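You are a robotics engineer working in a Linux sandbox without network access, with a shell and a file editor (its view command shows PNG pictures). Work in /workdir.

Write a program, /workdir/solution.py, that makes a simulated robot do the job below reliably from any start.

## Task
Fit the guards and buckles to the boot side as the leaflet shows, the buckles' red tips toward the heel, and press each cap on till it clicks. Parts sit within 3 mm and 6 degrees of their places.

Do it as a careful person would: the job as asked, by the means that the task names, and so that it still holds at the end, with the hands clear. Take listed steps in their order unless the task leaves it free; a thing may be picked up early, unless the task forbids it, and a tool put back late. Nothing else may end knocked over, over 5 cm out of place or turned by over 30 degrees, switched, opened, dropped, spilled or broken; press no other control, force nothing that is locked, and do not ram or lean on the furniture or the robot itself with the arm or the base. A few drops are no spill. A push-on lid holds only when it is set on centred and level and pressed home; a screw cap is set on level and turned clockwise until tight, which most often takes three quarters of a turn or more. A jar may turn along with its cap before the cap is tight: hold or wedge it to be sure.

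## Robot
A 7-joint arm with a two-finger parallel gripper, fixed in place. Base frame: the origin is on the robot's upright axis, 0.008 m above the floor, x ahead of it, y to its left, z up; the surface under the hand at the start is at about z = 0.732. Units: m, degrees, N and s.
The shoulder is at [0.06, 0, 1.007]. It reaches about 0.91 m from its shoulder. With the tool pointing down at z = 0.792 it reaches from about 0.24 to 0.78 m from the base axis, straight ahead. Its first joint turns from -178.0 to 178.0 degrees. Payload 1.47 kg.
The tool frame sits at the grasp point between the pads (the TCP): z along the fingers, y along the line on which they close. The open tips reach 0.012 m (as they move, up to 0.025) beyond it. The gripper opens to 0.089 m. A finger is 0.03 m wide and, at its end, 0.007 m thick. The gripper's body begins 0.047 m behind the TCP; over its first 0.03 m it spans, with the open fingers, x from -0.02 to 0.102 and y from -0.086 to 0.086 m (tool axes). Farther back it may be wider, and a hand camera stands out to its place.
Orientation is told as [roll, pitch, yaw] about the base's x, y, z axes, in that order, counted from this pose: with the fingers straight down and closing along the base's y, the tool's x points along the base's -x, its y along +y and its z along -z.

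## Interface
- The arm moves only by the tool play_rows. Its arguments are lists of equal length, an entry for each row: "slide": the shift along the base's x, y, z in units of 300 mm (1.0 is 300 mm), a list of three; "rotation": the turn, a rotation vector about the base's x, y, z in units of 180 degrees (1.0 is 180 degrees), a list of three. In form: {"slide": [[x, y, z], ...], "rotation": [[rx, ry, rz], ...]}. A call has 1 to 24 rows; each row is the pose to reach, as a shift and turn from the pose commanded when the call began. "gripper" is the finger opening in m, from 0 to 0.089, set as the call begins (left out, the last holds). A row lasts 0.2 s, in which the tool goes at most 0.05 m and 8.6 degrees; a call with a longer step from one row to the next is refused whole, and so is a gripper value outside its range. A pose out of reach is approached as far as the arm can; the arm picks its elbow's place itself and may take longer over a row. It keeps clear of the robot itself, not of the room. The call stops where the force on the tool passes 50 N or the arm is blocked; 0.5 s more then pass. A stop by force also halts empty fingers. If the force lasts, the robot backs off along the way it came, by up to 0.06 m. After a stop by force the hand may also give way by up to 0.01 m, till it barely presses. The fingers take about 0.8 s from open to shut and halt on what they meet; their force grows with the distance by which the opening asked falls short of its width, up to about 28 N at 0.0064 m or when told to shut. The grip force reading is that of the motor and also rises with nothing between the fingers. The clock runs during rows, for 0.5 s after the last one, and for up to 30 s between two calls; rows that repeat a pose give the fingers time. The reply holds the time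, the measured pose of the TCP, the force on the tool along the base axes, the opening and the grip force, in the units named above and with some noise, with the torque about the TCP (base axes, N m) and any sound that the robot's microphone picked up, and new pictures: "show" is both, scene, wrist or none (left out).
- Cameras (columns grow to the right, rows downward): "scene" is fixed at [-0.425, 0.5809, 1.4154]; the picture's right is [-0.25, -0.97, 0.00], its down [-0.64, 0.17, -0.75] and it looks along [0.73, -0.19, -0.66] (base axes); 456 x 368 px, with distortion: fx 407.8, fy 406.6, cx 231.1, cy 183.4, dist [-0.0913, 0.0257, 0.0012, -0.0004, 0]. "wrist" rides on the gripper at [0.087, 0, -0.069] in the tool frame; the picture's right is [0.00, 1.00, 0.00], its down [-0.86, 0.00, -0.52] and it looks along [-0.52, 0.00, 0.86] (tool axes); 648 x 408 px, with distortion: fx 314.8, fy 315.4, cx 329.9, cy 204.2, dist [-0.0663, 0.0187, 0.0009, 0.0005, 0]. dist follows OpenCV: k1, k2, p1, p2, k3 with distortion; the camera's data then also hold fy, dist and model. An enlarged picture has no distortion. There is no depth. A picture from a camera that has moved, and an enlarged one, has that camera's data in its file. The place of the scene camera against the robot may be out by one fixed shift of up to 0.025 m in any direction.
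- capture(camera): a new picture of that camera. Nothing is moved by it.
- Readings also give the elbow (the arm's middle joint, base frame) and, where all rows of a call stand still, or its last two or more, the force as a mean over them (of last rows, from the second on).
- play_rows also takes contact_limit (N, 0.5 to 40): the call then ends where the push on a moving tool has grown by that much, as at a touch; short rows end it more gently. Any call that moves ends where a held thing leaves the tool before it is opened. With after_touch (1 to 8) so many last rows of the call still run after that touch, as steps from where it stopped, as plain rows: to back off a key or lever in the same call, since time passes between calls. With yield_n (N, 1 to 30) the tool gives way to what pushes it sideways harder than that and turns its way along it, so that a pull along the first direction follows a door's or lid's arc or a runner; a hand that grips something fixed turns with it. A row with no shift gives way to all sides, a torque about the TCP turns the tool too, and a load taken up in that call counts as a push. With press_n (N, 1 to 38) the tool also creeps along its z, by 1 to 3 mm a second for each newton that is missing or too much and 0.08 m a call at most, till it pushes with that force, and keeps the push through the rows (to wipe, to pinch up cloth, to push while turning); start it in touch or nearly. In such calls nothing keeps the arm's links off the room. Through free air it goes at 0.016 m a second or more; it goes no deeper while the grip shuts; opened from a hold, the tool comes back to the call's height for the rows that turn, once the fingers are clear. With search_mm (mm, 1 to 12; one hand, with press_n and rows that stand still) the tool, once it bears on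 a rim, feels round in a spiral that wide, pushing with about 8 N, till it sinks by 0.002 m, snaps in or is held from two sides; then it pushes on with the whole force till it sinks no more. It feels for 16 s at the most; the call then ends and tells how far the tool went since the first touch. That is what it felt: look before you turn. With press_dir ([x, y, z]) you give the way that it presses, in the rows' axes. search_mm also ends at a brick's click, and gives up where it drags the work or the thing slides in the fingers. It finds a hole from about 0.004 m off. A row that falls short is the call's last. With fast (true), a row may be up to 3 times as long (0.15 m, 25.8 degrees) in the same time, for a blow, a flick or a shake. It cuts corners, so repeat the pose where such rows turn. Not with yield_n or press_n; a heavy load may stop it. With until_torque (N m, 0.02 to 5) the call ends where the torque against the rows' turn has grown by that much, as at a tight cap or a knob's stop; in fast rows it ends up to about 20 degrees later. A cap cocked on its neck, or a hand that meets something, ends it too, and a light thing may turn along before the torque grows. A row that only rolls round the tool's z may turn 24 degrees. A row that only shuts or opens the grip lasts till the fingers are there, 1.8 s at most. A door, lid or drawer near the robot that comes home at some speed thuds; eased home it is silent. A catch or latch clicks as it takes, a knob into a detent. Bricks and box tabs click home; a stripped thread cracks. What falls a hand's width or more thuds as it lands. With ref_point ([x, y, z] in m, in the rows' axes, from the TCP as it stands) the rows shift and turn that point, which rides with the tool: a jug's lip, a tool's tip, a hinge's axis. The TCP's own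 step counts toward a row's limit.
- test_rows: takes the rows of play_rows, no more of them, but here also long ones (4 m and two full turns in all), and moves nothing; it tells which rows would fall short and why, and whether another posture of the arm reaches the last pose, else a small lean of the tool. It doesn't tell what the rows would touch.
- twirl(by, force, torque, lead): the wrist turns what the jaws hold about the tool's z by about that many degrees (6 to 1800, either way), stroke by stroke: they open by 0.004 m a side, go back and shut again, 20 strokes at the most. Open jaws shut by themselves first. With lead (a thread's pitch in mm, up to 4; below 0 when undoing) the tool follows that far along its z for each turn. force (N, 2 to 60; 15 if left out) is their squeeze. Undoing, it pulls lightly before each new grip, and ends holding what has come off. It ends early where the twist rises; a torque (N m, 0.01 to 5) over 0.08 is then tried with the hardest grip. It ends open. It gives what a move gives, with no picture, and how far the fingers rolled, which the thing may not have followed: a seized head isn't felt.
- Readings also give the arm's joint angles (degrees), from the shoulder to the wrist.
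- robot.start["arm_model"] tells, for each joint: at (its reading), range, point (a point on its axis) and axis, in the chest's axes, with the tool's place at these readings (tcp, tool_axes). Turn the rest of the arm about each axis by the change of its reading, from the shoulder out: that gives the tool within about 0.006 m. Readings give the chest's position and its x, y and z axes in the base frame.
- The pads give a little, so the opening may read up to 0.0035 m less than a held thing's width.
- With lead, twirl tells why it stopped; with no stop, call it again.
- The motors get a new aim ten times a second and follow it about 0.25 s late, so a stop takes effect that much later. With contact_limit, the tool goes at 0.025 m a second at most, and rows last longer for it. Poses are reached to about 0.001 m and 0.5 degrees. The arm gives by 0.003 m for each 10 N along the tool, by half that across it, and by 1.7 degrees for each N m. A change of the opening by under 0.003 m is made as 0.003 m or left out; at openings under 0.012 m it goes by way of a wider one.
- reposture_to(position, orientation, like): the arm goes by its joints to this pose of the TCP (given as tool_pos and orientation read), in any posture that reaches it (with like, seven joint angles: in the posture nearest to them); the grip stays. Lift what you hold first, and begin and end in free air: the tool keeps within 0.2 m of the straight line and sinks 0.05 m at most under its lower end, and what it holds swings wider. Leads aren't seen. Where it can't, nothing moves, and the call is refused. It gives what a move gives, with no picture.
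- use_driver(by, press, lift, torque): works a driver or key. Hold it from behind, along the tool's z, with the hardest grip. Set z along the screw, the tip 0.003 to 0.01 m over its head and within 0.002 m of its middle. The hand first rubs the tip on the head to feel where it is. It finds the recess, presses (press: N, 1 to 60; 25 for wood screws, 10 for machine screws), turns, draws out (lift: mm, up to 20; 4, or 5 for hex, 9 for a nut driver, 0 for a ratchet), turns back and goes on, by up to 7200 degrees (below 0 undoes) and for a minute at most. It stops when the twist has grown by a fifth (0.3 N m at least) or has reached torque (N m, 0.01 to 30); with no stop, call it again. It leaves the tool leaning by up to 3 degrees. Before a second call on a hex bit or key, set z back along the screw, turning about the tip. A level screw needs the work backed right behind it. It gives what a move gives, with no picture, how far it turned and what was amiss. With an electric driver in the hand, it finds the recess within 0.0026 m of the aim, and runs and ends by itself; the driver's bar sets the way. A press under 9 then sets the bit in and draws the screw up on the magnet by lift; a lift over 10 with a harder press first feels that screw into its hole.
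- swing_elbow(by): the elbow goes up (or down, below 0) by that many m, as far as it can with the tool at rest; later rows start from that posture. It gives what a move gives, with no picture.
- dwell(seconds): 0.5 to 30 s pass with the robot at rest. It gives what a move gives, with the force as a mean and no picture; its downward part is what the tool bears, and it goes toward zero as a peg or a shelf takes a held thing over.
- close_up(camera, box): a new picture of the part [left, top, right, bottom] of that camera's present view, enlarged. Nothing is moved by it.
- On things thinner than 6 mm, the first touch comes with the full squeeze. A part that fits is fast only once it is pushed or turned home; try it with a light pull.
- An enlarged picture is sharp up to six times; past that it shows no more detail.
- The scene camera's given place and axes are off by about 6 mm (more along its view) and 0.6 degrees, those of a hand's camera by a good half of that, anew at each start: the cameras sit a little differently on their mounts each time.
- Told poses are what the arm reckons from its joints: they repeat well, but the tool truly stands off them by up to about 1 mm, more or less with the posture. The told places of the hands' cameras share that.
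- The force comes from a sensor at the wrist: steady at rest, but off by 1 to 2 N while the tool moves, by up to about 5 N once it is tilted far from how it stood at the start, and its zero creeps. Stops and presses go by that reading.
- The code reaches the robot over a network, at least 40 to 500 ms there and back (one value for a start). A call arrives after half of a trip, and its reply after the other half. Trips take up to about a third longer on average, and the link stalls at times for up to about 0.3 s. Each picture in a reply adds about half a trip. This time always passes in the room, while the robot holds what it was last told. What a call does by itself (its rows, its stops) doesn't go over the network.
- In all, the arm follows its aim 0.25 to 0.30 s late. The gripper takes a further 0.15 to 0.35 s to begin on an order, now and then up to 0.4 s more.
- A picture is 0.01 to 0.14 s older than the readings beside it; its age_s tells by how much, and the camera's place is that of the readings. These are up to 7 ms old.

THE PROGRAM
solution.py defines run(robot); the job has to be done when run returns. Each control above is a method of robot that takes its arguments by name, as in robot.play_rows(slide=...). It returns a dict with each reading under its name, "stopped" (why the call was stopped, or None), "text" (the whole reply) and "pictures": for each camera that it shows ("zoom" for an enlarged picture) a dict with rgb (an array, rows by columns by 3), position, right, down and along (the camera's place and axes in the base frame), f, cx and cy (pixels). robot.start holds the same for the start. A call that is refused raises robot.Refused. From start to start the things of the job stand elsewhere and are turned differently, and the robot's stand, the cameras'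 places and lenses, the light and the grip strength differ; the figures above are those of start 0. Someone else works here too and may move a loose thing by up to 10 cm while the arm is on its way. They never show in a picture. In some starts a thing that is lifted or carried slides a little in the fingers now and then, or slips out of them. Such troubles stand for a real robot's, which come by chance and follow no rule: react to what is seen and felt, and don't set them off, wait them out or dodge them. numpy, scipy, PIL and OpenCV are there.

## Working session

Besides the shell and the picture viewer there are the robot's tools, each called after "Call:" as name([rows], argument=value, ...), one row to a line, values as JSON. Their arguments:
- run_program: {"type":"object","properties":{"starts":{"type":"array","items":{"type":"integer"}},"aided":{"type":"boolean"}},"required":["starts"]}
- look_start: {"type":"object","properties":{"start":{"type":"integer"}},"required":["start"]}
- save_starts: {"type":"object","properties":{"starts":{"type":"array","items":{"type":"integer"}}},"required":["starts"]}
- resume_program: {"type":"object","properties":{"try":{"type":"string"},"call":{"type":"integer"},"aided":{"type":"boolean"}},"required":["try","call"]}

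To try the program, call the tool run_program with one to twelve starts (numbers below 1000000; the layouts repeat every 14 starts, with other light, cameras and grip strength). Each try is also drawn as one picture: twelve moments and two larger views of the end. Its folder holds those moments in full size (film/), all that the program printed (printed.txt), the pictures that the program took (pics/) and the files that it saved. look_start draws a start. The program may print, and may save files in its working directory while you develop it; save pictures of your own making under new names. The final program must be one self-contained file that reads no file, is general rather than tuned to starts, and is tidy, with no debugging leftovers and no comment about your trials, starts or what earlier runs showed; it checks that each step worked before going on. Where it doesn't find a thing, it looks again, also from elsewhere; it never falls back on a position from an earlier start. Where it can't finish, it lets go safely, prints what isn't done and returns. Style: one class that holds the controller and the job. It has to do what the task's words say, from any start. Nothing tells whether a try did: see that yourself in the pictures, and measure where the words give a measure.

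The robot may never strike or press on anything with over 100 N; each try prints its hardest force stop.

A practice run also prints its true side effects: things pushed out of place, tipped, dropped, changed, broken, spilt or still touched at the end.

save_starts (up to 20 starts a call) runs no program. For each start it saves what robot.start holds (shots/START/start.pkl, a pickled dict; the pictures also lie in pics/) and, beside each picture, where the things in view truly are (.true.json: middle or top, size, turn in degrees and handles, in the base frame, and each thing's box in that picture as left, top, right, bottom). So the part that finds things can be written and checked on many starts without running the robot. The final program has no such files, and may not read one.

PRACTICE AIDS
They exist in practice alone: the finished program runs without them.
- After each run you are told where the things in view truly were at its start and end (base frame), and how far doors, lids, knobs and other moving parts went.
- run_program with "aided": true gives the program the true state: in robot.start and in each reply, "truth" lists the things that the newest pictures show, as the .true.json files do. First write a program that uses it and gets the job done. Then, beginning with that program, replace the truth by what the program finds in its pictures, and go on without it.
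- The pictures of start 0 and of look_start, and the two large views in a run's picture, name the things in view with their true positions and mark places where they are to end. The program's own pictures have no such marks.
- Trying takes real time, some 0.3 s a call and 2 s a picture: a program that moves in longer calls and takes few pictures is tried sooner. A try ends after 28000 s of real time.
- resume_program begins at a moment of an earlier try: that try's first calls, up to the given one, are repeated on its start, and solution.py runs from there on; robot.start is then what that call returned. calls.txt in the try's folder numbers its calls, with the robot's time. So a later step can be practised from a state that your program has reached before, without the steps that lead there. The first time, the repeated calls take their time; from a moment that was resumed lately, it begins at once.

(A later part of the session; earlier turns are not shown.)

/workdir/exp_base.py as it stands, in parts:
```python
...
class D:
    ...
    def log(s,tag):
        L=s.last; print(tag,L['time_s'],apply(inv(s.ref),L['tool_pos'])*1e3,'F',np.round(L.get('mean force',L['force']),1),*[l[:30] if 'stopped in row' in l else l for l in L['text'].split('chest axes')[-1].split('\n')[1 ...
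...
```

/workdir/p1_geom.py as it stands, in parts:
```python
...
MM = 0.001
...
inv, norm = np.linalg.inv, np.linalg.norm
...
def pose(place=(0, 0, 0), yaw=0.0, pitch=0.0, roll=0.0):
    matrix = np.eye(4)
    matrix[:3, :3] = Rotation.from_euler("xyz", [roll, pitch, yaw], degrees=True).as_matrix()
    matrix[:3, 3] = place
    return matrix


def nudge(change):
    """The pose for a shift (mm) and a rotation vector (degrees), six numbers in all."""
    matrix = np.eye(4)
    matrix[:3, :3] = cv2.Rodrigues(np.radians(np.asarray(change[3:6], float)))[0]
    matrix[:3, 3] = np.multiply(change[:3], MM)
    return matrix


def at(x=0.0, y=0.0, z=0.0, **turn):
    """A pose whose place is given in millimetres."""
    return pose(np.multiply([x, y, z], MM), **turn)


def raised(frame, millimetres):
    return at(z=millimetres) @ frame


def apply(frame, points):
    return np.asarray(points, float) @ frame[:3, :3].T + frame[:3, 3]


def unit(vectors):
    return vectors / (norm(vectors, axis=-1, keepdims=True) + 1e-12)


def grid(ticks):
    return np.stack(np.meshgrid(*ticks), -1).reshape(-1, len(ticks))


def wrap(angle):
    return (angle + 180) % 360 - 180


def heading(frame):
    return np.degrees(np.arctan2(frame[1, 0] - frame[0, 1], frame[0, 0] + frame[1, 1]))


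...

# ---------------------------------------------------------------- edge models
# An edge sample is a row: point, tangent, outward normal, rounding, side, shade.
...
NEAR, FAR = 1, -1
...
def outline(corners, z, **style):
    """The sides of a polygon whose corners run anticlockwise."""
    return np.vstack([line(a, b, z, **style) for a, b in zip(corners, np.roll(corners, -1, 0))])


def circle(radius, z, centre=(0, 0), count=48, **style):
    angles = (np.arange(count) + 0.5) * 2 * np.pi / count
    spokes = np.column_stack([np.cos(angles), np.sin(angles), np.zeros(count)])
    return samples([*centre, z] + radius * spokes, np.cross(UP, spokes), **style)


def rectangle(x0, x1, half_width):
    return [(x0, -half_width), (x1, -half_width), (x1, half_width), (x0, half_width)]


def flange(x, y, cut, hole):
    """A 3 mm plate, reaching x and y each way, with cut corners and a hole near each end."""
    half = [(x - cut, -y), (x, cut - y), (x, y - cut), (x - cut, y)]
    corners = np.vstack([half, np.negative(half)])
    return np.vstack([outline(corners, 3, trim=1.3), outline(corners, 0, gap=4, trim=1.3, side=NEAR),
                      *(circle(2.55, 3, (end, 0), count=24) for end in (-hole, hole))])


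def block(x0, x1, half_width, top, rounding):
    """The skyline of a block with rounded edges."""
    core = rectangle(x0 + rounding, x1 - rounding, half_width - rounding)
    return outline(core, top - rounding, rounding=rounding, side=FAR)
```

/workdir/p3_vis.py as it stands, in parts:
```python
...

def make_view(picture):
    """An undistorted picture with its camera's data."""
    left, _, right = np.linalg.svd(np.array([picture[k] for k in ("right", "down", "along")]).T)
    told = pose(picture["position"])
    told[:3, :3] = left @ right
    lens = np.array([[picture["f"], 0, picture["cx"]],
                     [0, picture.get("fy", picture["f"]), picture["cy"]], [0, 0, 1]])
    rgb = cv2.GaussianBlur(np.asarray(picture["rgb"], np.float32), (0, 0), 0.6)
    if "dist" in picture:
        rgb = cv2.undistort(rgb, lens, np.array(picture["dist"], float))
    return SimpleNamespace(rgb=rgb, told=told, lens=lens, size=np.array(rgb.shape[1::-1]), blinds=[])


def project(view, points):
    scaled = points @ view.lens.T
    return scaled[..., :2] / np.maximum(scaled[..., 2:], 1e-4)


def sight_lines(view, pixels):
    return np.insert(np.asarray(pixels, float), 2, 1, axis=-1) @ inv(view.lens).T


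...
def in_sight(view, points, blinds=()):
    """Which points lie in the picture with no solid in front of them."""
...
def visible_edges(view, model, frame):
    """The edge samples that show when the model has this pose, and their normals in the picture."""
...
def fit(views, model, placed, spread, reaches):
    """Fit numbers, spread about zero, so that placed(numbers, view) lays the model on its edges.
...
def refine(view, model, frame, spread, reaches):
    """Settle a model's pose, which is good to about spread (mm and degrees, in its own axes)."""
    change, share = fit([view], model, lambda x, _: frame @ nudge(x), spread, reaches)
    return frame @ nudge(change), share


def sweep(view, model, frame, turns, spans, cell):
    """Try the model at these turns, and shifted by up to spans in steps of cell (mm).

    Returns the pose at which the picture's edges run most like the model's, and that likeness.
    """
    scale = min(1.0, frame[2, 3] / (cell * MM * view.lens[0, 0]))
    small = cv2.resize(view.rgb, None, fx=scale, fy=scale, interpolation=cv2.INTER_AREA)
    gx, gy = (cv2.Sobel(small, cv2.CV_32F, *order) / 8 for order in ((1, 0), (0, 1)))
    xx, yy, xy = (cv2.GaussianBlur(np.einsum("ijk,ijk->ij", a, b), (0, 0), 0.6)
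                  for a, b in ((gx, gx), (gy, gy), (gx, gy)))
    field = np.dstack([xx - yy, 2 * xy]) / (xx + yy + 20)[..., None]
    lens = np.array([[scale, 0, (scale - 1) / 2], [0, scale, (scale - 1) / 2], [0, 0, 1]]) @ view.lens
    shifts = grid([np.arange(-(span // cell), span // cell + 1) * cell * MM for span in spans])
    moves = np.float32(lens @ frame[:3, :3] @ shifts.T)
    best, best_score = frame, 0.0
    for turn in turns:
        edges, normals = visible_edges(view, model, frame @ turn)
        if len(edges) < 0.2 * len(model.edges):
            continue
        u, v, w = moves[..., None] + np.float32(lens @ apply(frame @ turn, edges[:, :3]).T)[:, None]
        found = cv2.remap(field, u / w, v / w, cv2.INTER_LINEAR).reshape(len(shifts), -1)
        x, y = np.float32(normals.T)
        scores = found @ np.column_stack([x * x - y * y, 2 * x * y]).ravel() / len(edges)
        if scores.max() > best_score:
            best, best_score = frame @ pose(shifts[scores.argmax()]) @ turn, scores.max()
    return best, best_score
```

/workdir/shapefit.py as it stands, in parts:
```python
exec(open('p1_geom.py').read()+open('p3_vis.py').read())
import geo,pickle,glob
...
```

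```bash
cd /workdir && python3 - <<'E'
s=open('p1_geom.py').read()
s=s.replace('''def block(''','''def ribs(places, half_width, foot, top):
    return np.vstack([outline(rectangle(x - 1.14, x + 1.14, half_width), z, trim=1, side=NEAR, shade=shade)
                      for x in places for z, shade in ((top, -1), (foot, 1))])


def block(''')
open('p1_geom.py','w').write(s)
s=open('p3_vis.py').read()
s+='''def blobs(view, model, depth):
    """Sight lines to the spots that stand out in the model's tint and size, the plainest first."""
    size = model.spot * MM * view.lens[0, 0] / depth
    tint = cv2.GaussianBlur(np.log(view.rgb + 12) @ np.float32(model.tint), (0, 0), 1)
    tint = cv2.morphologyEx(tint, cv2.MORPH_TOPHAT, np.ones((2 * round(0.8 * size) + 5,) * 2))
    tint = cv2.GaussianBlur(tint, (0, 0), size / 4)
    peaks = tint == cv2.dilate(tint, np.ones((2 * round(0.6 * size) + 5,) * 2))
    rows, columns = np.nonzero(peaks & (tint > model.contrast))
    return sight_lines(view, np.column_stack([columns, rows])[np.argsort(-tint[rows, columns])])


'''
open('p3_vis.py','w').write(s)
E
cat > p2_models.py <<'E'
# ---------------------------------------------------------------- the things
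# The board's frame: the foot of the ankle post, x toward the toe, y up the shaft.

def shape(name, edges, size, tint=None, spot=0, contrast=0.0, period=0, grips=(), hides=()):
    """A kind of thing.

    size: half its length, half its width, its height. period: the turn that repeats it (0: round).
    tint, spot, contrast: colour weights, width and least contrast of the patch that gives it away.
    grips: its width in the jaws, crosswise and lengthwise. hides: boxes that hide its own edges.
    """
    x, y, z = size
    return SimpleNamespace(name=name, edges=np.vstack(edges), size=size, box=((-x, -y, 0), (x, y, z)),
                           tint=tint, spot=spot, contrast=contrast, period=period, grips=grips,
                           hides=hides)


def cap_edges(radius):
    return [circle(radius, 8.16), circle(radius, 4.92, side=NEAR), circle(radius - 0.12, 0, side=NEAR)]


def leaflet_edges():
    """The sheet's border, its lowest row of panels and the two dark pictures in them."""
    flat = np.vstack([outline(corners, 0, gap=8, trim=4) for corners in (
        [(-207, 4), (204, 4), (204, 95), (-207, 95)], [(64, 12), (134, 12), (134, 81), (64, 81)],
        [(-151, 23), (-70, 12), (-54, 76), (-137, 88)])])
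    return [np.hstack([*(apply(LEAFLET_LEAN, flat[:, k:k + 3]) for k in (0, 3, 6)), flat[:, 9:]])]


TABLE, WOOD, TRAY_FLOOR = -18, -3, -14
WOOD_BOX = ((-107, -109, TABLE), (219, 218, WOOD))
BOOT_CORNERS = [(-83, -89), (192, -89), (199, -57), (167, -30), (97, -2), (59, 38),
                (52, 98), (67, 190), (-78, 198), (-75, 128), (-61, 38), (-87, -32)]
TRAY_RIM = [box for s in (-1, 1) for box in (((91 * s, -72, 0), (97 * s, 72, 8.5)),
                                             ((-97, 66 * s, 0), (97, 72 * s, 8.5)))]
LEAFLET_LEAN = pose(roll=60.5)
LEAFLET_BOX = ((-218, -10, -150), (218, 305, 8))
RED, GOLD, DARK = (1, -1, 0), (0.7, 0.3, -1), (-1, 0, 0)

BOOT = shape("boot side",
             [outline(BOOT_CORNERS, z, gap=4, trim=13, side=side, shade=1)
              for z, side in ((-0.8, FAR), (-2.7, NEAR))],
             (199, 198, 0), DARK, 140, 0.3, period=360)
LEAFLET = shape("leaflet", leaflet_edges(), (210, 146, 258))
TRAY = shape("tray",
             [outline(rectangle(-97, 97, 72), z, gap=4, trim=12, side=side)
              for z, side in ((8.5, FAR), (0, NEAR))],
             (97, 72, 8.5), (-0.6, 1, -0.4), 150, 0.1, period=180)
SLIDER = shape("white toe slider",
               [flange(46.05, 12.05, 6.05, 37), block(-24.9, 24.9, 10.9, 13.1, 2.1),
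                ribs(range(-20, 21, 8), 8, 13.35, 14.3)],
               (46, 12, 14.3), (0.3, 0.3, 0.4), 26, 0.03, period=180, grips=(22, 50),
               hides=[((-24.4, -10.4, 0), (24.4, 10.4, 12))])
GUARD = shape("blue heel guard",
              [flange(36.05, 15.05, 6.05, 27), block(-14.8, 14.8, 13.95, 13.35, 2.85),
               ribs((-10, 0, 10), 11, 13.4, 14.4)],
              (36, 15, 14.4), (-1, 0, 1), 32, 0.25, period=180, grips=(28, 30),
              hides=[((-14.3, -13.4, 0), (14.3, 13.4, 12))])
BUCKLE = shape("buckle",
               [flange(37, 10.5, 4, 28), block(-8, 16, 10.2, 13.9, 1.5), block(-16.9, -8, 10.4, 14.2, 1.5),
                *(outline(rectangle(x - 1.09, x + 1.09, 7.1), 14.76, trim=0.4, shade=1) for x in (-3, 2, 7))],
               (37, 10.5, 14.8), RED, 12, 0.25, period=360, grips=(20.5, 33),
               hides=[((-16.5, -9.5, 0), (16, 9.5, 13))])
PAD = shape("yellow ankle pad",
            [circle(25.4, 8, count=90), circle(26, 0.6, count=90, side=NEAR),
             circle(2.53, 7.5, count=24, shade=1)],
            (26, 26, 8), GOLD, 52, 0.2, grips=(52,))
DISC = shape("grey ankle disc",
             [circle(27.95, 6.54, count=90), circle(27.95, 0, count=90, side=NEAR),
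              circle(2.54, 10.07, count=24, shade=1)],
             (28, 28, 10), DARK, 5, 0.1, grips=(56,))
CAP = shape("brass cap", cap_edges(6.5), (6.5, 6.5, 10.3), GOLD, 13, 0.2, grips=(13,))
RED_CAP = shape("red cap", cap_edges(9.98), (10, 10, 10.3), RED, 20, 0.25, grips=(20,))


def leaflet_steps():
    """The seats in the leaflet's order: what goes where, over how high a post, and on what."""
    def seat(kind, x, y, z=0.0, post=8.5, base=None):
        return SimpleNamespace(kind=kind, frame=at(x, y, z), post=post, base=base, done=False)

    def with_caps(parts):
        seats = [seat(kind, x, y) for kind, x, y, _ in parts]
        return seats + [seat(CAP, x + end, y, 3, base=base)
                        for base, (_, x, y, hole) in zip(seats, parts) for end in (-hole, hole)]

    pad = seat(PAD, 0, 0, post=23.1)
    disc = seat(DISC, 0, 0, 8, 23.1, pad)
    return (with_caps([(SLIDER, 132, -65, 37), (GUARD, -35, -64, 27)])
            + with_caps([(BUCKLE, -6, y, 28) for y in (165, 117, 69)])
            + [pad, disc, seat(RED_CAP, 0, 0, 18, 23.1, disc)])


E
cat > p4_job.py <<'E'
# ---------------------------------------------------------------- the hand
# The hand's frame is the told orientation at the TCP: z up the fingers, the camera toward -x.

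SHOULDER = np.array([0.06, 0.0, 1.007])
REACH = 0.638
CRUISE = 62
CAP_OFFSET = 8
LOOKOUTS = [(40, 60, 0, 20), (310, 60, 0, 12), (-190, 60, 180, 12)]
MORE_LOOKOUTS = [(-300, 60, 180, 12), (150, 40, 180, 20), (170, 20, 0, 20), (400, 60, 0, 8)]


def tip_depth(width):
    """How far the finger tips stand beyond the TCP at this opening."""
    return np.sqrt(55 ** 2 - (width / 2 - 8.9) ** 2) - 29.9


def finger_boxes(width):
    half, tip = width / 2, -tip_depth(width)
    boxes = [((-20, -42 - half, 28), (20, 42 + half, 75))]
    for side in (-1, 1):
        boxes += [((-15, side * half, tip), (15, side * (half + 7.5), tip + 13)),
                  ((-15, side * half, tip + 13), (15, side * (half + 13), 28))]
    return boxes


def hull(width):
    """Points that fill the fingers, the camera and the gripper's body."""
    boxes = finger_boxes(width) + [((-105, -28, 47), (-20, 28, 120)), ((-55, -55, 70), (55, 55, 250))]
    return np.vstack([grid(np.linspace(*box, 6).T) for box in boxes]) * MM


def gap(points, solid):
    """The least distance (mm) from the points to a solid; below zero where they enter it."""
    frame, box = solid
    beyond = np.abs(apply(inv(frame), points) / MM - np.mean(box, 0)) - np.ptp(box, axis=0) / 2
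    return (norm(np.maximum(beyond, 0), axis=-1) + np.minimum(beyond.max(-1), 0)).min()


def azimuth(frame):
    x, y, _ = frame[:3, 3] - SHOULDER
    return np.degrees(np.arctan2(y, x))


def wrist_roll(hand):
    """About where the last joint stands when the hand has this pose."""
    return wrap(azimuth(hand) - heading(hand) - 180)


def in_reach(hand):
    x, y, z = apply(inv(hand), SHOULDER)
    return np.hypot(z - 0.247, np.hypot(x, y) - 0.076) < REACH


def path(start, end, step, roll=None):
    """Poses from start to end. Given the last joint's angle, the turn keeps within its range."""
    first, last = (np.r_[f[:3, 3], Rotation.from_matrix(f[:3, :3]).as_euler("ZYX", degrees=True)]
                   for f in (start, end))
    turn = wrap(last[3] - first[3])
    if roll is not None:
        turn += 360 * round((roll + azimuth(end) - azimuth(start) - turn - wrist_roll(end)) / 360)
    last[3] = first[3] + turn
    count = max(norm(last[:3] - first[:3]) / (step * MM), norm(last[3:] - first[3:]) / 8)
    return [pose(row[:3], *row[3:]) for row in np.linspace(first, last, int(count) + 2)[1:]]


def apart(first, second):
    """The level distance (mm) between two poses."""
    return norm(first[:2, 3] - second[:2, 3]) / MM


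# ---------------------------------------------------------------- the job

class BootFitter:
    """Drives the arm and does the job. A step that doesn't work out raises RuntimeError."""

    def __init__(self, robot):
        self.robot, self.reading = robot, robot.start
        self.aim = self.hand
        self.told_mount = inv(self.hand) @ make_view(robot.start["pictures"]["wrist"]).told
        self.mount_error = np.eye(4)
        self.board = self.leaflet = self.tray = self.held = None
        self.seats = leaflet_steps()
        self.loose = []
        self.clicked = False

    # ------------------------------------------------------------ moving

    @property
    def hand(self):
        return pose(self.reading["tool_pos"], *self.reading["orientation"][::-1])

    @property
    def width(self):
        return self.reading["width"] / MM

    def play(self, poses, **options):
        """Play one call's rows; tells whether they ran to their end."""
        rows = np.array(poses)
        turns = Rotation.from_matrix(rows[:, :3, :3] @ self.aim[:3, :3].T).as_rotvec()
        self.reading = self.robot.play_rows(slide=((rows[:, :3, 3] - self.aim[:3, 3]) / 0.3).tolist(),
                                            rotation=(turns / np.pi).tolist(), **options)
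        self.clicked |= any(word in str(self.reading.get("heard")) for word in ("snap", "click"))
        miss = inv(poses[-1]) @ self.hand
        miss = np.r_[miss[:3, 3] / MM, Rotation.from_matrix(miss[:3, :3]).as_rotvec(degrees=True)]
        arrived = not self.reading["stopped"] and norm(miss) < 3
        self.aim = poses[-1] @ nudge(0.3 * miss) if arrived and "press_n" not in options else self.hand
        if self.held and self.width < self.held.width - 5:
            name, self.held = self.held.kind.name, None
            raise RuntimeError(f"the {name} slipped out of the fingers")
        return not self.reading["stopped"]

    def follow(self, poses, **options):
        return all(self.play(poses[k:k + 21], **options) for k in range(0, len(poses), 21))

    def move(self, target, step=30, **options):
        return self.follow(path(self.aim, target, step), **options)

    def grip(self, width):
        self.play([self.aim], gripper=float(np.clip(width * MM, 0, 0.089)))

    def cruising(self, hand):
        """This pose, lifted if need be till the hand and its load pass over all that lies about."""
        return raised(hand, max(0, CRUISE + (self.board[2, 3] - hand[2, 3]) / MM))

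    def rise(self):
        if self.cruising(self.aim)[2, 3] > self.aim[2, 3] + 3 * MM:
            self.move(self.cruising(self.aim), step=15)

    def travel(self, target, **options):
        """Go to a pose at or above the cruising height, backing away from the leaflet to turn."""
        self.rise()
        points = hull(max(self.width, options.get("gripper", 0) / MM))
        for _ in range(3):
            for back in (0, 50, 100, 150):
                first, second = (pose(-back * MM * self.board[:3, 1]) @ f for f in (self.aim, target))
                way = path(first, second, 40, self.reading["joint angles"][6])
                if all(gap(apply(hand, points), s) > 0 for hand in way for s in self.leaflet_solids()):
                    break
            self.follow(path(self.aim, first, 40) + way + path(second, target, 40), **options)
            if norm(self.hand - target) < 0.03 and apart(self.hand, target) < 3:
                return
        raise RuntimeError("the arm didn't get where it was sent")

    def touch_down(self, target, force=4):
        """Lower the hand slowly to this pose, or till it meets something."""
        return self.move(target, step=1, contact_limit=force)

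    # ------------------------------------------------------------ what stands where

    def floor(self, point):
        """The spot under a point, on whatever would bear a thing there."""
        x, y, _ = apply(inv(self.board), point) / MM
        level = TABLE
        if cv2.pointPolygonTest(np.float32(BOOT_CORNERS), (x, y), False) > 0:
            level = 0
        elif gap(np.array([x, y, WOOD - 1]) * MM, (np.eye(4), WOOD_BOX)) < 0:
            level = WOOD
        elif self.tray is not None and (abs(apply(inv(self.tray), point) / MM) < TRAY.size)[:2].all():
            level = TRAY_FLOOR
        return self.board @ at(x, y, level)

    def leaflet_solids(self):
        return [] if self.leaflet is None else [(self.leaflet @ LEAFLET_LEAN, LEAFLET_BOX)]

    def fitted_solids(self, without=None):
        return [(self.board @ seat.frame, seat.kind.box)
                for seat in self.seats if seat.done and seat is not without]

    def solids(self, without=None):
        posts = [(self.board @ pose([*seat.frame[:2, 3], 0]), ((-3, -3, 0), (3, 3, seat.post)))
                 for seat in self.seats if seat.kind is CAP or seat.kind is RED_CAP]
        return ([(self.board, WOOD_BOX)] + posts + self.leaflet_solids() + self.fitted_solids()
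                + [(self.tray, box) for box in TRAY_RIM if self.tray is not None]
                + [(thing.frame, thing.kind.box) for thing in self.loose if thing is not without])

    # ------------------------------------------------------------ looking

    def as_view(self, picture):
        view = make_view(picture)
        view.camera, view.hand = view.told @ self.mount_error, view.told @ inv(self.told_mount)
        width = self.held.width if self.held else self.width
        self.blind(view, [(view.hand, box) for box in finger_boxes(width)])
        return view

    @staticmethod
    def blind(view, solids):
        view.blinds += [(inv(view.camera) @ frame, box) for frame, box in solids]

    def look(self):
        return self.as_view(self.robot.capture(camera="wrist")["pictures"]["wrist"])

    def zoom(self, kind, frame, margin):
        """An enlarged picture of a thing and a margin (mm) round it."""
        whole = self.robot.start["pictures"]["wrist"]
        size = np.array(np.shape(whole["rgb"])[1::-1])
        camera = self.hand @ self.told_mount @ self.mount_error
        corners = apply(inv(camera) @ frame, grid(np.transpose(kind.box) + [-margin, margin]) * MM)
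        pixels = cv2.projectPoints(corners, np.zeros(3), np.zeros(3), lens_of(whole),
                                   np.array(whole.get("dist", np.zeros(5)), float))[0][:, 0]
        half = size * np.clip((np.ptp(pixels, axis=0) / size).max(), 1 / 6, 0.9) / 2
        middle = np.clip((pixels.min(0) + pixels.max(0)) / 2, half, size - half)
        box = [int(edge) for edge in (*(middle - half), *(middle + half))]
        return self.as_view(self.robot.close_up(camera="wrist", box=box)["pictures"]["zoom"])

    def look_from(self, x, y, yaw, pitch, height=350, **options):
        """Take a picture with the camera at this place over the board, or as near as it gets."""
        hand = self.board @ at(x, y, height, yaw=yaw, pitch=pitch) @ pose(-self.told_mount[:3, 3])
        while not in_reach(hand):
            hand[:2, 3] += 0.01 * unit(SHOULDER[:2] - hand[:2, 3])
        self.travel(hand, **options)
        return self.look()

    def measure(self, kind, frame, spans, turns, spread, solids=()):
        """The true pose of a thing that should be about here, from an enlarged picture, or None."""
        view = self.zoom(kind, frame, max(spans) / 2 + 2)
        self.blind(view, solids)
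        cell = 0.7 if kind.size[0] > 12 else 0.4
        found, _ = sweep(view, kind, inv(view.camera) @ frame, turns, spans, cell)
        found, share = refine(view, kind, found, spread, np.multiply(cell, (2, 1.4, 1, 0.6, 0.4)))
        _, score = sweep(view, kind, found, [np.eye(4)], (0, 0, 0), cell / 2)
        trace(self, "measure", view, kind, found, frame, share, score)  #DEV
        return view.camera @ found if score > 0.5 else None

    def measure_lying(self, kind, frame, span):
        turns = [pose(yaw=yaw) for yaw in (np.arange(-6, 6.1, 1.5) if kind.period else [0])]
        return self.measure(kind, frame, (span, span, 0), turns, (2, 2, 0.3, 0.5, 0.5, 2))

    def measure_held(self):
        """Bring the pose of the held thing in the hand up to date."""
        turns = [pose(pitch=pitch) for pitch in range(-18, 19, 3)]
        found = self.measure(self.held.kind, self.hand @ self.held.frame, (8, 0.8, 6), turns,
                             (2, 1, 2, 1.5, 3, 1 if self.held.kind.period else 0.01))
        if found is None:
            raise RuntimeError(f"the {self.held.kind.name} isn't seen in the fingers")
        self.held.frame = inv(self.hand) @ found

    def find_boot(self):
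        """Look down from high up, to one side and the other, till the boot's outline shows."""
        self.move(raised(self.aim, max(0, 1100 - self.aim[2, 3] / MM)), gripper=0.089)
        for bearing in azimuth(self.aim) + np.array([0, -25, 25, -50, 50, -80, 80]):
            hand = pose([*SHOULDER[:2], 1.12], bearing) @ at(480, yaw=180, pitch=12)
            self.follow(path(self.aim, hand, 40, self.reading["joint angles"][6]) + [hand])
            view = self.look()
            for ray in blobs(view, BOOT, 0.47)[:6]:
                seed = inv(view.camera) @ pose(on_level(view.camera, ray, 0.76))
                found, score = sweep(view, BOOT, seed, all_turns(BOOT, 5), (110, 110, 0), 6)
                found, share = refine(view, BOOT, found, (10, 10, 20, 0.3, 0.3, 3), (12, 8, 4, 2))
                trace(self, "boot", view, BOOT, found, view.camera @ seed, share, score)  #DEV
                if share > 0.85 and len(visible_edges(view, BOOT, found)[0]) > 0.3 * len(BOOT.edges):
                    self.board = upright(view.camera @ found)
                    return
        raise RuntimeError("the boot side wasn't found")

    def calibrate(self):
        """Fit the board's pose and the error of the camera's mount to views from several sides."""
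        views = [self.look_from(*place, height=210) for place in
                 ((50, 150, -90, 5), (210, 60, 180, -5), (0, 30, 180, 32), (110, 70, 0, 32), (-90, 30, 0, -5))]
        change, share = fit(views, BOOT,
                            lambda x, view: inv(view.told @ nudge(x[6:])) @ self.board @ nudge(x[:6]),
                            (10, 10, 15, 0.03, 0.03, 2, 4, 4, 6, 0.4, 0.4, 0.4), (16, 12, 8, 5, 3, 2, 1.5))
        print("calibrate", change.round(2), share)  #DEV
        if share < 0.7:
            raise RuntimeError("the views of the boot side don't agree")
        self.board, self.mount_error = self.board @ nudge(change[:6]), nudge(change[6:])

    def board_from_here(self):
        """The board's pose as the camera sees it now, which takes out the arm's own error here."""
        view = self.look()
        self.blind(view, self.fitted_solids() + [(view.hand @ self.held.frame, self.held.kind.box)])
        found, share = refine(view, BOOT, inv(view.camera) @ self.board,
                              (1, 1, 0.1, 0.02, 0.02, 0.3), (3, 1.5, 1))
        trace(self, "board", view, BOOT, found, self.board, share, 0)  #DEV
        return view.camera @ found if share > 0.6 else self.board

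    def find_leaflet(self, view):
        turns = [pose(yaw=yaw) for yaw in range(-24, 25, 2)]
        behind = inv(view.camera) @ self.board @ at(56, 290, TABLE + 2)
        found, score = sweep(view, LEAFLET, behind, turns, (150, 80, 0), 4)
        trace(self, "leaflet", view, LEAFLET, found, view.camera @ behind, 0, score)  #DEV
        if score > 0.35:
            self.leaflet = view.camera @ found

    def sightings(self, view, kind, known):
        """Rough poses of the things of a kind in a whole picture, but for those inside known solids."""
        rays = blobs(view, kind, 0.4)
        level = self.board[2, 3] + TABLE * MM
        spots = on_level(view.camera, rays, level + kind.size[2] * MM)
        x, y, _ = apply(inv(self.board), spots).T / MM
        near = (abs(x - 50) < 600) & (abs(y - 90) < 310) & in_sight(view, apply(inv(view.camera), spots))
        for ray, spot in list(zip(rays[near], spots[near]))[:6 if kind.period else 30]:
            level = self.floor(spot)[2, 3]
            seed = self.floor(on_level(view.camera, ray, level + 0.8 * kind.size[2] * MM))
            if any(gap(raised(seed, 5)[:3, 3], solid) < 1 for solid in known):
                continue
            cell = max(1.2, kind.size[0] / 25)
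            span = 0.6 * kind.size[0] if kind.period else 6
            found, score = sweep(view, kind, inv(view.camera) @ seed, all_turns(kind, 5), (span, span, 0), cell)
            trace(self, "sight", view, kind, found, seed, 0, score)  #DEV
            if score > 0.35:
                yield view.camera @ refine(view, kind, found, (2, 2, 0.1, 0.1, 0.1, 3), (2 * cell, cell))[0]

    def lacking(self, kind):
        wanted = sum(seat.kind is kind and not seat.done for seat in self.seats)
        return wanted > sum(thing.kind is kind for thing in self.loose)

    def survey(self):
        """Find the tray and all that is still to be fitted, from more places if need be."""
        self.loose, self.tray = [], None
        kinds = (GUARD, PAD, BUCKLE, RED_CAP, CAP, SLIDER, DISC)
        for lookout in LOOKOUTS + MORE_LOOKOUTS:
            view = self.look_from(*lookout, gripper=0.089 if lookout in LOOKOUTS else 0.0)
            if self.leaflet is None:
                self.find_leaflet(view)
            self.blind(view, self.leaflet_solids())
            if self.tray is None:
                self.tray = next(self.sightings(view, TRAY, []), None)
            for kind in filter(self.lacking, kinds):
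                known = self.fitted_solids() + [(thing.frame, thing.kind.box) for thing in self.loose]
                for rough in self.sightings(view, kind, known):
                    frame = self.measure_lying(kind, rough, 3)
                    if frame is not None and all(apart(frame, t.frame) > 8 for t in self.loose):
                        self.loose.append(SimpleNamespace(kind=kind, frame=frame))
            if not any(map(self.lacking, kinds)):
                break
        print("survey", [(t.kind.name, (inv(self.board) @ t.frame)[:3, 3].round(3).tolist()) for t in self.loose])  #DEV


E
python3 - <<'E'
s=open('/workdir/p1_geom.py').read()
s=s.replace('''# ---------------------------------------------------------------- edge models''','''def upright(frame):
    return pose(frame[:3, 3], heading(frame))


def on_level(camera, rays, height):
    """Where sight lines, given in the camera's frame, come down to this height."""
    rays = rays @ camera[:3, :3].T
    return camera[:3, 3] + rays * (height - camera[2, 3]) / np.minimum(rays[..., 2:], -1e-3)


# ---------------------------------------------------------------- edge models''')
open('/workdir/p1_geom.py','w').write(s)
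s=open('/workdir/p3_vis.py').read()
s=s.replace('''def make_view(picture):''','''def lens_of(picture):
    return np.array([[picture["f"], 0, picture["cx"]],
                     [0, picture.get("fy", picture["f"]), picture["cy"]], [0, 0, 1]])


def make_view(picture):''')
s=s.replace('''    lens = np.array([[picture["f"], 0, picture["cx"]],
                     [0, picture.get("fy", picture["f"]), picture["cy"]], [0, 0, 1]])
    rgb''','''    lens = lens_of(picture)
    rgb''')
s=s.replace('''def sweep(''','''def all_turns(model, step):
    return [pose(yaw=yaw) for yaw in range(0, max(model.period, 1), step)]


def sweep(''')
open('/workdir/p3_vis.py','w').write(s)
E
cat > p5_dev.py <<'E'


import time as _time
np.set_printoptions(precision=2, suppress=True, linewidth=200)
TILES = []
def trace(job, tag, view, kind, found, prior, share, score):
    W = view.camera @ found
    D = inv(prior) @ W
    Bd = inv(job.board) @ W if job.board is not None else W
    edges = visible_edges(view, kind, found)[0]
    if tag == "sight" and score < 0.25: return
    print(f"  [{len(TILES)}] {tag} {kind.name}: at", (Bd[:3, 3] / MM).round(1), round(heading(Bd), 1), "d", (D[:3, 3] / MM).round(1),
          Rotation.from_matrix(D[:3, :3]).as_rotvec(degrees=True).round(1), f"share {share:.2f} score {score:.2f} n {len(edges)}")
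    if tag == "sight": return
    im = np.clip(view.rgb[:408, :648, ::-1], 0, 255).astype(np.uint8)
    im = cv2.resize(im, None, fx=.5, fy=.5, interpolation=cv2.INTER_AREA)
    for p in project(view, apply(found, edges[:, :3])):
        cv2.circle(im, tuple(int(round((a - .5) * 8)) for a in p), 8, (255, 0, 255), -1, cv2.LINE_AA, 4)
    T = np.zeros((204, 324, 3), np.uint8); T[:im.shape[0], :im.shape[1]] = im
    cv2.putText(T, f"{len(TILES)} {tag} {kind.name} {score:.2f}", (2, 12), 0, .42, (0, 255, 255), 1)
    TILES.append(T)
def save_tiles():
    for k in range(0, len(TILES), 30):
        t = TILES[k:k + 30]; t = t + [t[0] * 0] * (-len(t) % 5)
        cv2.imwrite(f"tiles{k // 30}.jpg", np.vstack([np.hstack(t[i:i + 5]) for i in range(0, len(t), 5)]))
E
cat > pA.py <<'E'
LOG = []
def run(robot):
    import pickle
    job = BootFitter(robot)
    def look():
        r = robot.capture(camera="wrist")
        LOG.append((r["pictures"]["wrist"], r.get('truth'), job.reading['width']))
        print('look', job.reading['time_s'], job.reading['joint angles'])
        return job.as_view(r["pictures"]["wrist"])
    job.look = look
    try:
        job.find_boot(); job.calibrate(); job.survey()
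    finally:
        pickle.dump((LOG, job.board, job.mount_error, job.told_mount, job.leaflet, job.tray, [(t.kind.name, t.frame) for t in job.loose]), open('survey.pkl', 'wb')); save_tiles()
E
cat p1_geom.py p2_models.py p3_vis.py p4_job.py p5_dev.py pA.py > solution.py; python3 -c "import solution"
```

```text
(no output)
```

Call:
run_program(starts=[10], aided=true)

```text
start 10: the program ran to its end; ended at 50 s after 54 calls; force stops 0; side effects: none; picture: runs/010_start10/film.png
truly, at the start (base frame, m): blue heel guard middle [0.365, 0.317, 0.75], turned -81.0 degrees; white toe slider middle [0.513, 0.326, 0.75], turned -35.0 degrees; lever buckle middle [0.477, 0.45, 0.75], turned 0.0 degrees; lever buckle middle [0.369, 0.448, 0.75], turned 80.0 degrees; lever buckle middle [0.528, 0.538, 0.75], turned -4.0 degrees; yellow ankle pad middle [0.53, -0.097, 0.747], turned 131.0 degrees; grey ankle disc middle [0.683, -0.226, 0.748], turned 52.0 degrees; brass rivet cap middle [0.339, -0.119, 0.752], turned -88.0 degrees; brass rivet cap middle [0.34, -0.162, 0.752], turned -88.0 degrees; brass rivet cap middle [0.342, -0.205, 0.752], turned -88.0 degrees; brass rivet cap middle [0.343, -0.248, 0.752], turned -88.0 degrees; brass rivet cap middle [0.382, -0.117, 0.752], turned -88.0 degrees; brass rivet cap middle [0.383, -0.16, 0.752], turned -88.0 degrees; brass rivet cap middle [0.385, -0.203, 0.752], turned -88.0 degrees; brass rivet cap middle [0.386, -0.246, 0.752], turned -88.0 degrees; brass rivet cap middle [0.424, -0.115, 0.752], turned -88.0 degrees
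truly, at the end (base frame, m): blue heel guard middle [0.365, 0.317, 0.75], turned -81.0 degrees; white toe slider middle [0.513, 0.326, 0.75], turned -35.0 degrees; lever buckle middle [0.477, 0.45, 0.75], turned 0.0 degrees; lever buckle middle [0.369, 0.448, 0.75], turned 80.0 degrees; lever buckle middle [0.528, 0.538, 0.75], turned -4.0 degrees; yellow ankle pad middle [0.53, -0.097, 0.747], turned 131.0 degrees; grey ankle disc middle [0.683, -0.226, 0.748], turned 52.0 degrees; brass rivet cap middle [0.339, -0.119, 0.752], turned -88.0 degrees; brass rivet cap middle [0.34, -0.162, 0.752], turned -88.0 degrees; brass rivet cap middle [0.342, -0.205, 0.752], turned -88.0 degrees; brass rivet cap middle [0.343, -0.248, 0.752], turned -88.0 degrees; brass rivet cap middle [0.382, -0.117, 0.752], turned -88.0 degrees; brass rivet cap middle [0.383, -0.16, 0.752], turned -88.0 degrees; brass rivet cap middle [0.385, -0.203, 0.752], turned -88.0 degrees; brass rivet cap middle [0.386, -0.246, 0.752], turned -88.0 degrees; brass rivet cap middle [0.424, -0.115, 0.752], turned -88.0 degrees
. 15.] share 0.00 score 0.39 n 16
  [34] measure white toe slider: at [629.4 248.4 -18. ] 17.4 d [ 0. -0.  0.] [ 0. -0.  0.] share 0.00 score 0.00 n 0
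  [35] sight grey ankle disc: at [416.5 242.4 -18. ] -0.0 d [-1.2 -1.2 -0. ] [ 0.  0. -0.] share 0.00 score 0.77 n 156
  [35] measure grey ankle disc: at [416.8 243.  -17.6] -0.0 d [0.2 0.2 0.3] [ 0.1 -0.1 -0. ] share 0.97 score 0.85 n 156
look 48.3 [71.5, 28.9, -27.2, 70.8, 3.7, 90.9, 130.1]
  [36] sight blue heel guard: at [-154.7  -15.9  -18. ] 5.0 d [5.8 0.  0. ] [-0.  0.  5.] share 0.00 score 0.65 n 278
  [36] measure blue heel guard: at [-154.8  -17.   -17.3] 3.0 d [-0.3 -0.4  0.6] [0.1 0.4 0. ] share 0.84 score 0.93 n 278
  [37] sight buckle: at [-357.9  167.7  -18. ] 80.0 d [ 3.  11.8  0. ] [ 0. -0. 80.] share 0.00 score 0.66 n 259
  [37] measure buckle: at [-358.5  167.1  -17.4] 80.3 d [-0.6  0.7  0.6] [ 0.1 -0.   0.1] share 0.82 score 0.72 n 259
  [38] sight buckle: at [-284.6   -0.3  -18. ] 165.0 d [-11.8   3.    0. ] [  0.   0. 165.] share 0.00 score 0.60 n 257
  [38] measure buckle: at [-285.     0.1  -17.3] 164.5 d [0.2 0.4 0.7] [-0.  -0.   0.8] share 0.84 score 0.76 n 257
  [39] sight buckle: at [-275.6  107.6  -18. ] 85.0 d [ 3.  11.8  0. ] [ 0. -0. 85.] share 0.00 score 0.56 n 259
  [39] measure buckle: at [-276.   107.4  -17.1] 83.8 d [-0.6  0.2  0.9] [-0.1 -0.1  0.1] share 0.92 score 0.87 n 256
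  [40] sight white toe slider: at [-148.4  130.5  -18. ] 50.0 d [ -9.2 -11.    0. ] [ 0. -0. 50.] share 0.00 score 0.63 n 378
  [40] measure white toe slider: at [-149.7  131.1  -17.6] 49.0 d [-0.5  0.1  0.5] [-0.9 -0.1 -0. ] share 0.88 score 0.85 n 378
  [41] sight white toe slider: at [-278.2   77.8  -18. ] 85.0 d [ 0.  25.8  0. ] [ 0. -0. 85.] share 0.00 score 0.26 n 354
survey [('yellow ankle pad', [0.274, 0.105, -0.018]), ('brass cap', [0.281, -0.046, -0.018]), ('brass cap', [0.284, -0.002, -0.018]), ('red cap', [0.367, -0.009, -0.014]), ('brass cap', [0.276, -0.089, -0.014]), ('brass cap', [0.319, -0.092, -0.014]), ('brass cap', [0.322, -0.049, -0.014]), ('brass cap', [0.362, -0.095, -0.014]), ('brass cap', [0.325, -0.006, -0.014]), ('brass cap', [0.365, -0.052, -0.014]), ('brass cap', [0.408, -0.054, -0.014]), ('brass cap', [0.405, -0.097, -0.014]), ('grey ankle disc', [0.417, 0.243, -0.018]), ('blue heel guard', [-0.155, -0.017, -0.017]), ('buckle', [-0.358, 0.167, -0.017]), ('buckle', [-0.285, 0.0, -0.017]), ('buckle', [-0.276, 0.107, -0.017]), ('white toe slider', [-0.15, 0.131, -0.018])]
```

```bash
cd /workdir && grep -v "measure brass\|sight brass" runs/010_start10/printed.txt | head -50 | cut -c1-170
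```

```text
look 5.0 [50.5, -9.3, 11.6, 105.3, 2.2, 71.7, -1.6]
  [0] boot boot side: at [ 387.  -174.3  760. ] 0.0 d [0. 0. 0.] [-0. -0.  0.] share 0.00 score 0.00 n 10
  [1] boot boot side: at [ 387.7 -171.8  760. ] 0.0 d [0. 0. 0.] [-0. -0.  0.] share 0.00 score 0.00 n 11
  [2] boot boot side: at [138.8 310.  762.6] 95.5 d [-23.7  41.1   2.6] [-0.  -0.  95.5] share 0.48 score 0.54 n 149
  [3] boot boot side: at [-301.9  363.1  776. ] -89.7 d [101.1 -15.7  16. ] [ -0.2   0.1 -89.7] share 0.55 score 0.53 n 73
  [4] boot boot side: at [-307.9  176.   762.2] 3.2 d [13.8 -3.3  2.2] [-0.   0.2  3.2] share 0.31 score 0.00 n 54
look 7.6 [38.0, -9.0, 0.2, 105.1, 0.3, 72.0, -0.3]
  [5] boot boot side: at [ 310.7 -255.7  754.7] 3.6 d [ 3.7 -4.3 -5.3] [0.1 0.  3.6] share 0.09 score 0.00 n 57
  [6] boot boot side: at [-197.3  296.   760. ] 0.0 d [0. 0. 0.] [ 0.  0. -0.] share 0.00 score 0.00 n 39
  [7] boot boot side: at [107.2 147.2 754.3] 179.8 d [-84.    6.   -5.7] [ -0.    0.  179.8] share 0.47 score 0.58 n 95
  [8] boot boot side: at [400.7 164.9 753.3] -84.4 d [ 6.5 -0.5 -6.7] [  0.1  -0.2 -84.4] share 1.00 score 0.94 n 184
look 10.9 [25.0, -4.0, -8.4, 137.0, -2.2, 42.3, 12.7]
look 14.7 [15.8, -5.6, -10.4, 134.6, 5.1, 51.1, 86.8]
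look 17.2 [39.1, 13.3, 3.2, 120.4, -27.7, 69.2, 142.0]
look 23.9 [89.9, -64.7, -91.7, 128.9, -39.0, 60.1, -73.0]
look 26.5 [110.2, -32.6, -77.1, 131.9, -40.0, 65.6, -39.1]
calibrate [ 0.19 -1.76  7.64  0.05  0.01  0.46 -0.62  2.72 -7.2  -0.03  0.12 -0.46] 0.9673469387755103
look 28.9 [91.5, -55.1, -67.2, 121.0, -32.1, 78.0, -58.7]
  [9] leaflet leaflet: at [116. 286. -16.] 2.0 d [60. -4.  0.] [0. 0. 2.] share 0.00 score 0.77 n 135
  [10] sight blue heel guard: at [181.9 -61.5   0. ] -0.0 d [ 4.3 -2.9  0. ] [ 0.  0. -0.] share 0.00 score 0.26 n 261
  [10] sight yellow ankle pad: at [272.7 104.4 -18. ] -0.0 d [1.2 1.2 0. ] [ 0.  0. -0.] share 0.00 score 0.90 n 140
  [10] measure yellow ankle pad: at [273.7 104.8 -17.6] -0.0 d [0.5 0.6 0.4] [ 0.3 -0.4 -0. ] share 0.86 score 0.96 n 138
  [11] sight buckle: at [284.5  15.4 -18. ] 170.0 d [ 4.4 16.3  0. ] [  0.  -0. 170.] share 0.00 score 0.28 n 189
  [11] sight red cap: at [281.2  -1.6 -18. ] -0.0 d [-1.2  1.2  0. ] [ 0.  0. -0.] share 0.00 score 0.60 n 96
  [11] measure red cap: at [281.    2.3 -18. ] -0.0 d [-1.1  1.  -0. ] [ 0.3 -0.1 -0. ] share 0.20 score 0.26 n 96
  [12] sight red cap: at [278.6 -45.3 -18. ] -0.0 d [-1.2  0.   0. ] [ 0.  0. -0.] share 0.00 score 0.56 n 96
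  [12] measure red cap: at [278.6 -40.7 -18. ] -0.0 d [-1.8  2.9 -0. ] [ 0.2  0.2 -0. ] share 0.18 score 0.25 n 96
  [16] sight white toe slider: at [204.6 -60.   -3. ] 95.0 d [-1.8  0.   0. ] [-0.  0. 95.] share 0.00 score 0.28 n 230
  [16] sight white toe slider: at [  25.6 -172.6  -18. ] -0.0 d [-1.8  3.7  0. ] [ 0.  0. -0.] share 0.00 score 0.26 n 354
  [16] sight grey ankle disc: at [274.    2.4 -18. ] -0.0 d [-0.   2.4  0. ] [ 0.  0. -0.] share 0.00 score 0.39 n 134
  [16] measure grey ankle disc: at [272.2   2.4 -17.8] -0.0 d [-2.6 -0.6  0.2] [ 0.2 -0.5 -0. ] share 0.22 score 0.34 n 137
  [17] sight grey ankle disc: at [270.2 -42.4 -18. ] -0.0 d [-1.2  0.   0. ] [ 0.  0. -0.] share 0.00 score 0.27 n 142
  [17] sight grey ankle disc: at [164.2 -60.2   0. ] -0.0 d [-1.2  1.2  0. ] [ 0.  0. -0.] share 0.00 score 0.34 n 141
look 34.9 [85.2, -57.5, -77.2, 95.0, -43.7, 97.7, -88.0]
  [17] sight tray: at [342.6 -49.3 -18. ] 175.0 d [23.3  0.  -0. ] [  0.   0. 175.] share 0.00 score 0.98 n 144
  [17] sight red cap: at [368.2  -9.6 -14. ] -0.0 d [ 2.4  0.  -0. ] [ 0.  0. -0.] share 0.00 score 0.94 n 92
  [17] measure red cap: at [367.5  -8.8 -13.7] -0.0 d [0.  0.7 0.3] [-0. -0. -0.] share 0.79 score 0.86 n 92
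  [18] sight red cap: at [274.2 -87.6 -14. ] -0.0 d [-1.2  1.2  0. ] [ 0.  0. -0.] share 0.00 score 0.59 n 94
  [18] measure red cap: at [273.  -90.7 -14. ] 0.0 d [ 0.8 -2.8 -0. ] [ 0.   0.1 -0. ] share 0.19 score 0.28 n 94
  [19] sight red cap: at [322.9  -6.2 -14. ] -0.0 d [-1.2  0.  -0. ] [ 0.  0. -0.] share 0.00 score 0.54 n 90
  [19] measure red cap: at [321.4  -7.5 -14. ] -0.0 d [-2.2 -3.1 -0. ] [ 0. -0. -0.] share 0.15 score 0.21 n 92
  [20] sight red cap: at [320.1 -48.9 -14. ] -0.0 d [-1.2  0.  -0. ] [ 0.  0. -0.] share 0.00 score 0.60 n 94
  [20] measure red cap: at [319.1 -52.1 -14. ] 0.0 d [-0.6 -1.1 -0. ] [0.  0.3 0. ] share 0.22 score 0.28 n 94
  [21] sight red cap: at [317.3 -91.4 -14. ] -0.0 d [-1.2 -0.  -0. ] [ 0.  0. -0.] share 0.00 score 0.58 n 94
  [21] measure red cap: at [316.3 -94.1 -14. ] 0.0 d [-0.2 -0.8 -0. ] [ 0.1 -0.  -0. ] share 0.20 score 0.29 n 94
  [22] sight red cap: at [362.6 -51.8 -14. ] -0.0 d [-1.2 -0.   0. ] [ 0.  0. -0.] share 0.00 score 0.54 n 94
  [22] measure red cap: at [363.3 -55.7 -14. ] -0.0 d [ 0.9 -1.5 -0. ] [-0.1  0.2 -0. ] share 0.19 score 0.25 n 94
  [23] sight red cap: at [407.5 -53.4 -14. ] -0.0 d [ 1.2  1.2 -0. ] [ 0.  0. -0.] share 0.00 score 0.56 n 94
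  [23] measure red cap: at [412.  -54.9 -14. ] 0.0 d [ 1.9 -0.8  0. ] [ 0.1 -0.   0. ] share 0.21 score 0.23 n 94
  [24] sight red cap: at [359.5 -93.8 -14. ] -0.0 d [-2.4  1.2 -0. ] [ 0.  0. -0.] share 0.00 score 0.57 n 94
```

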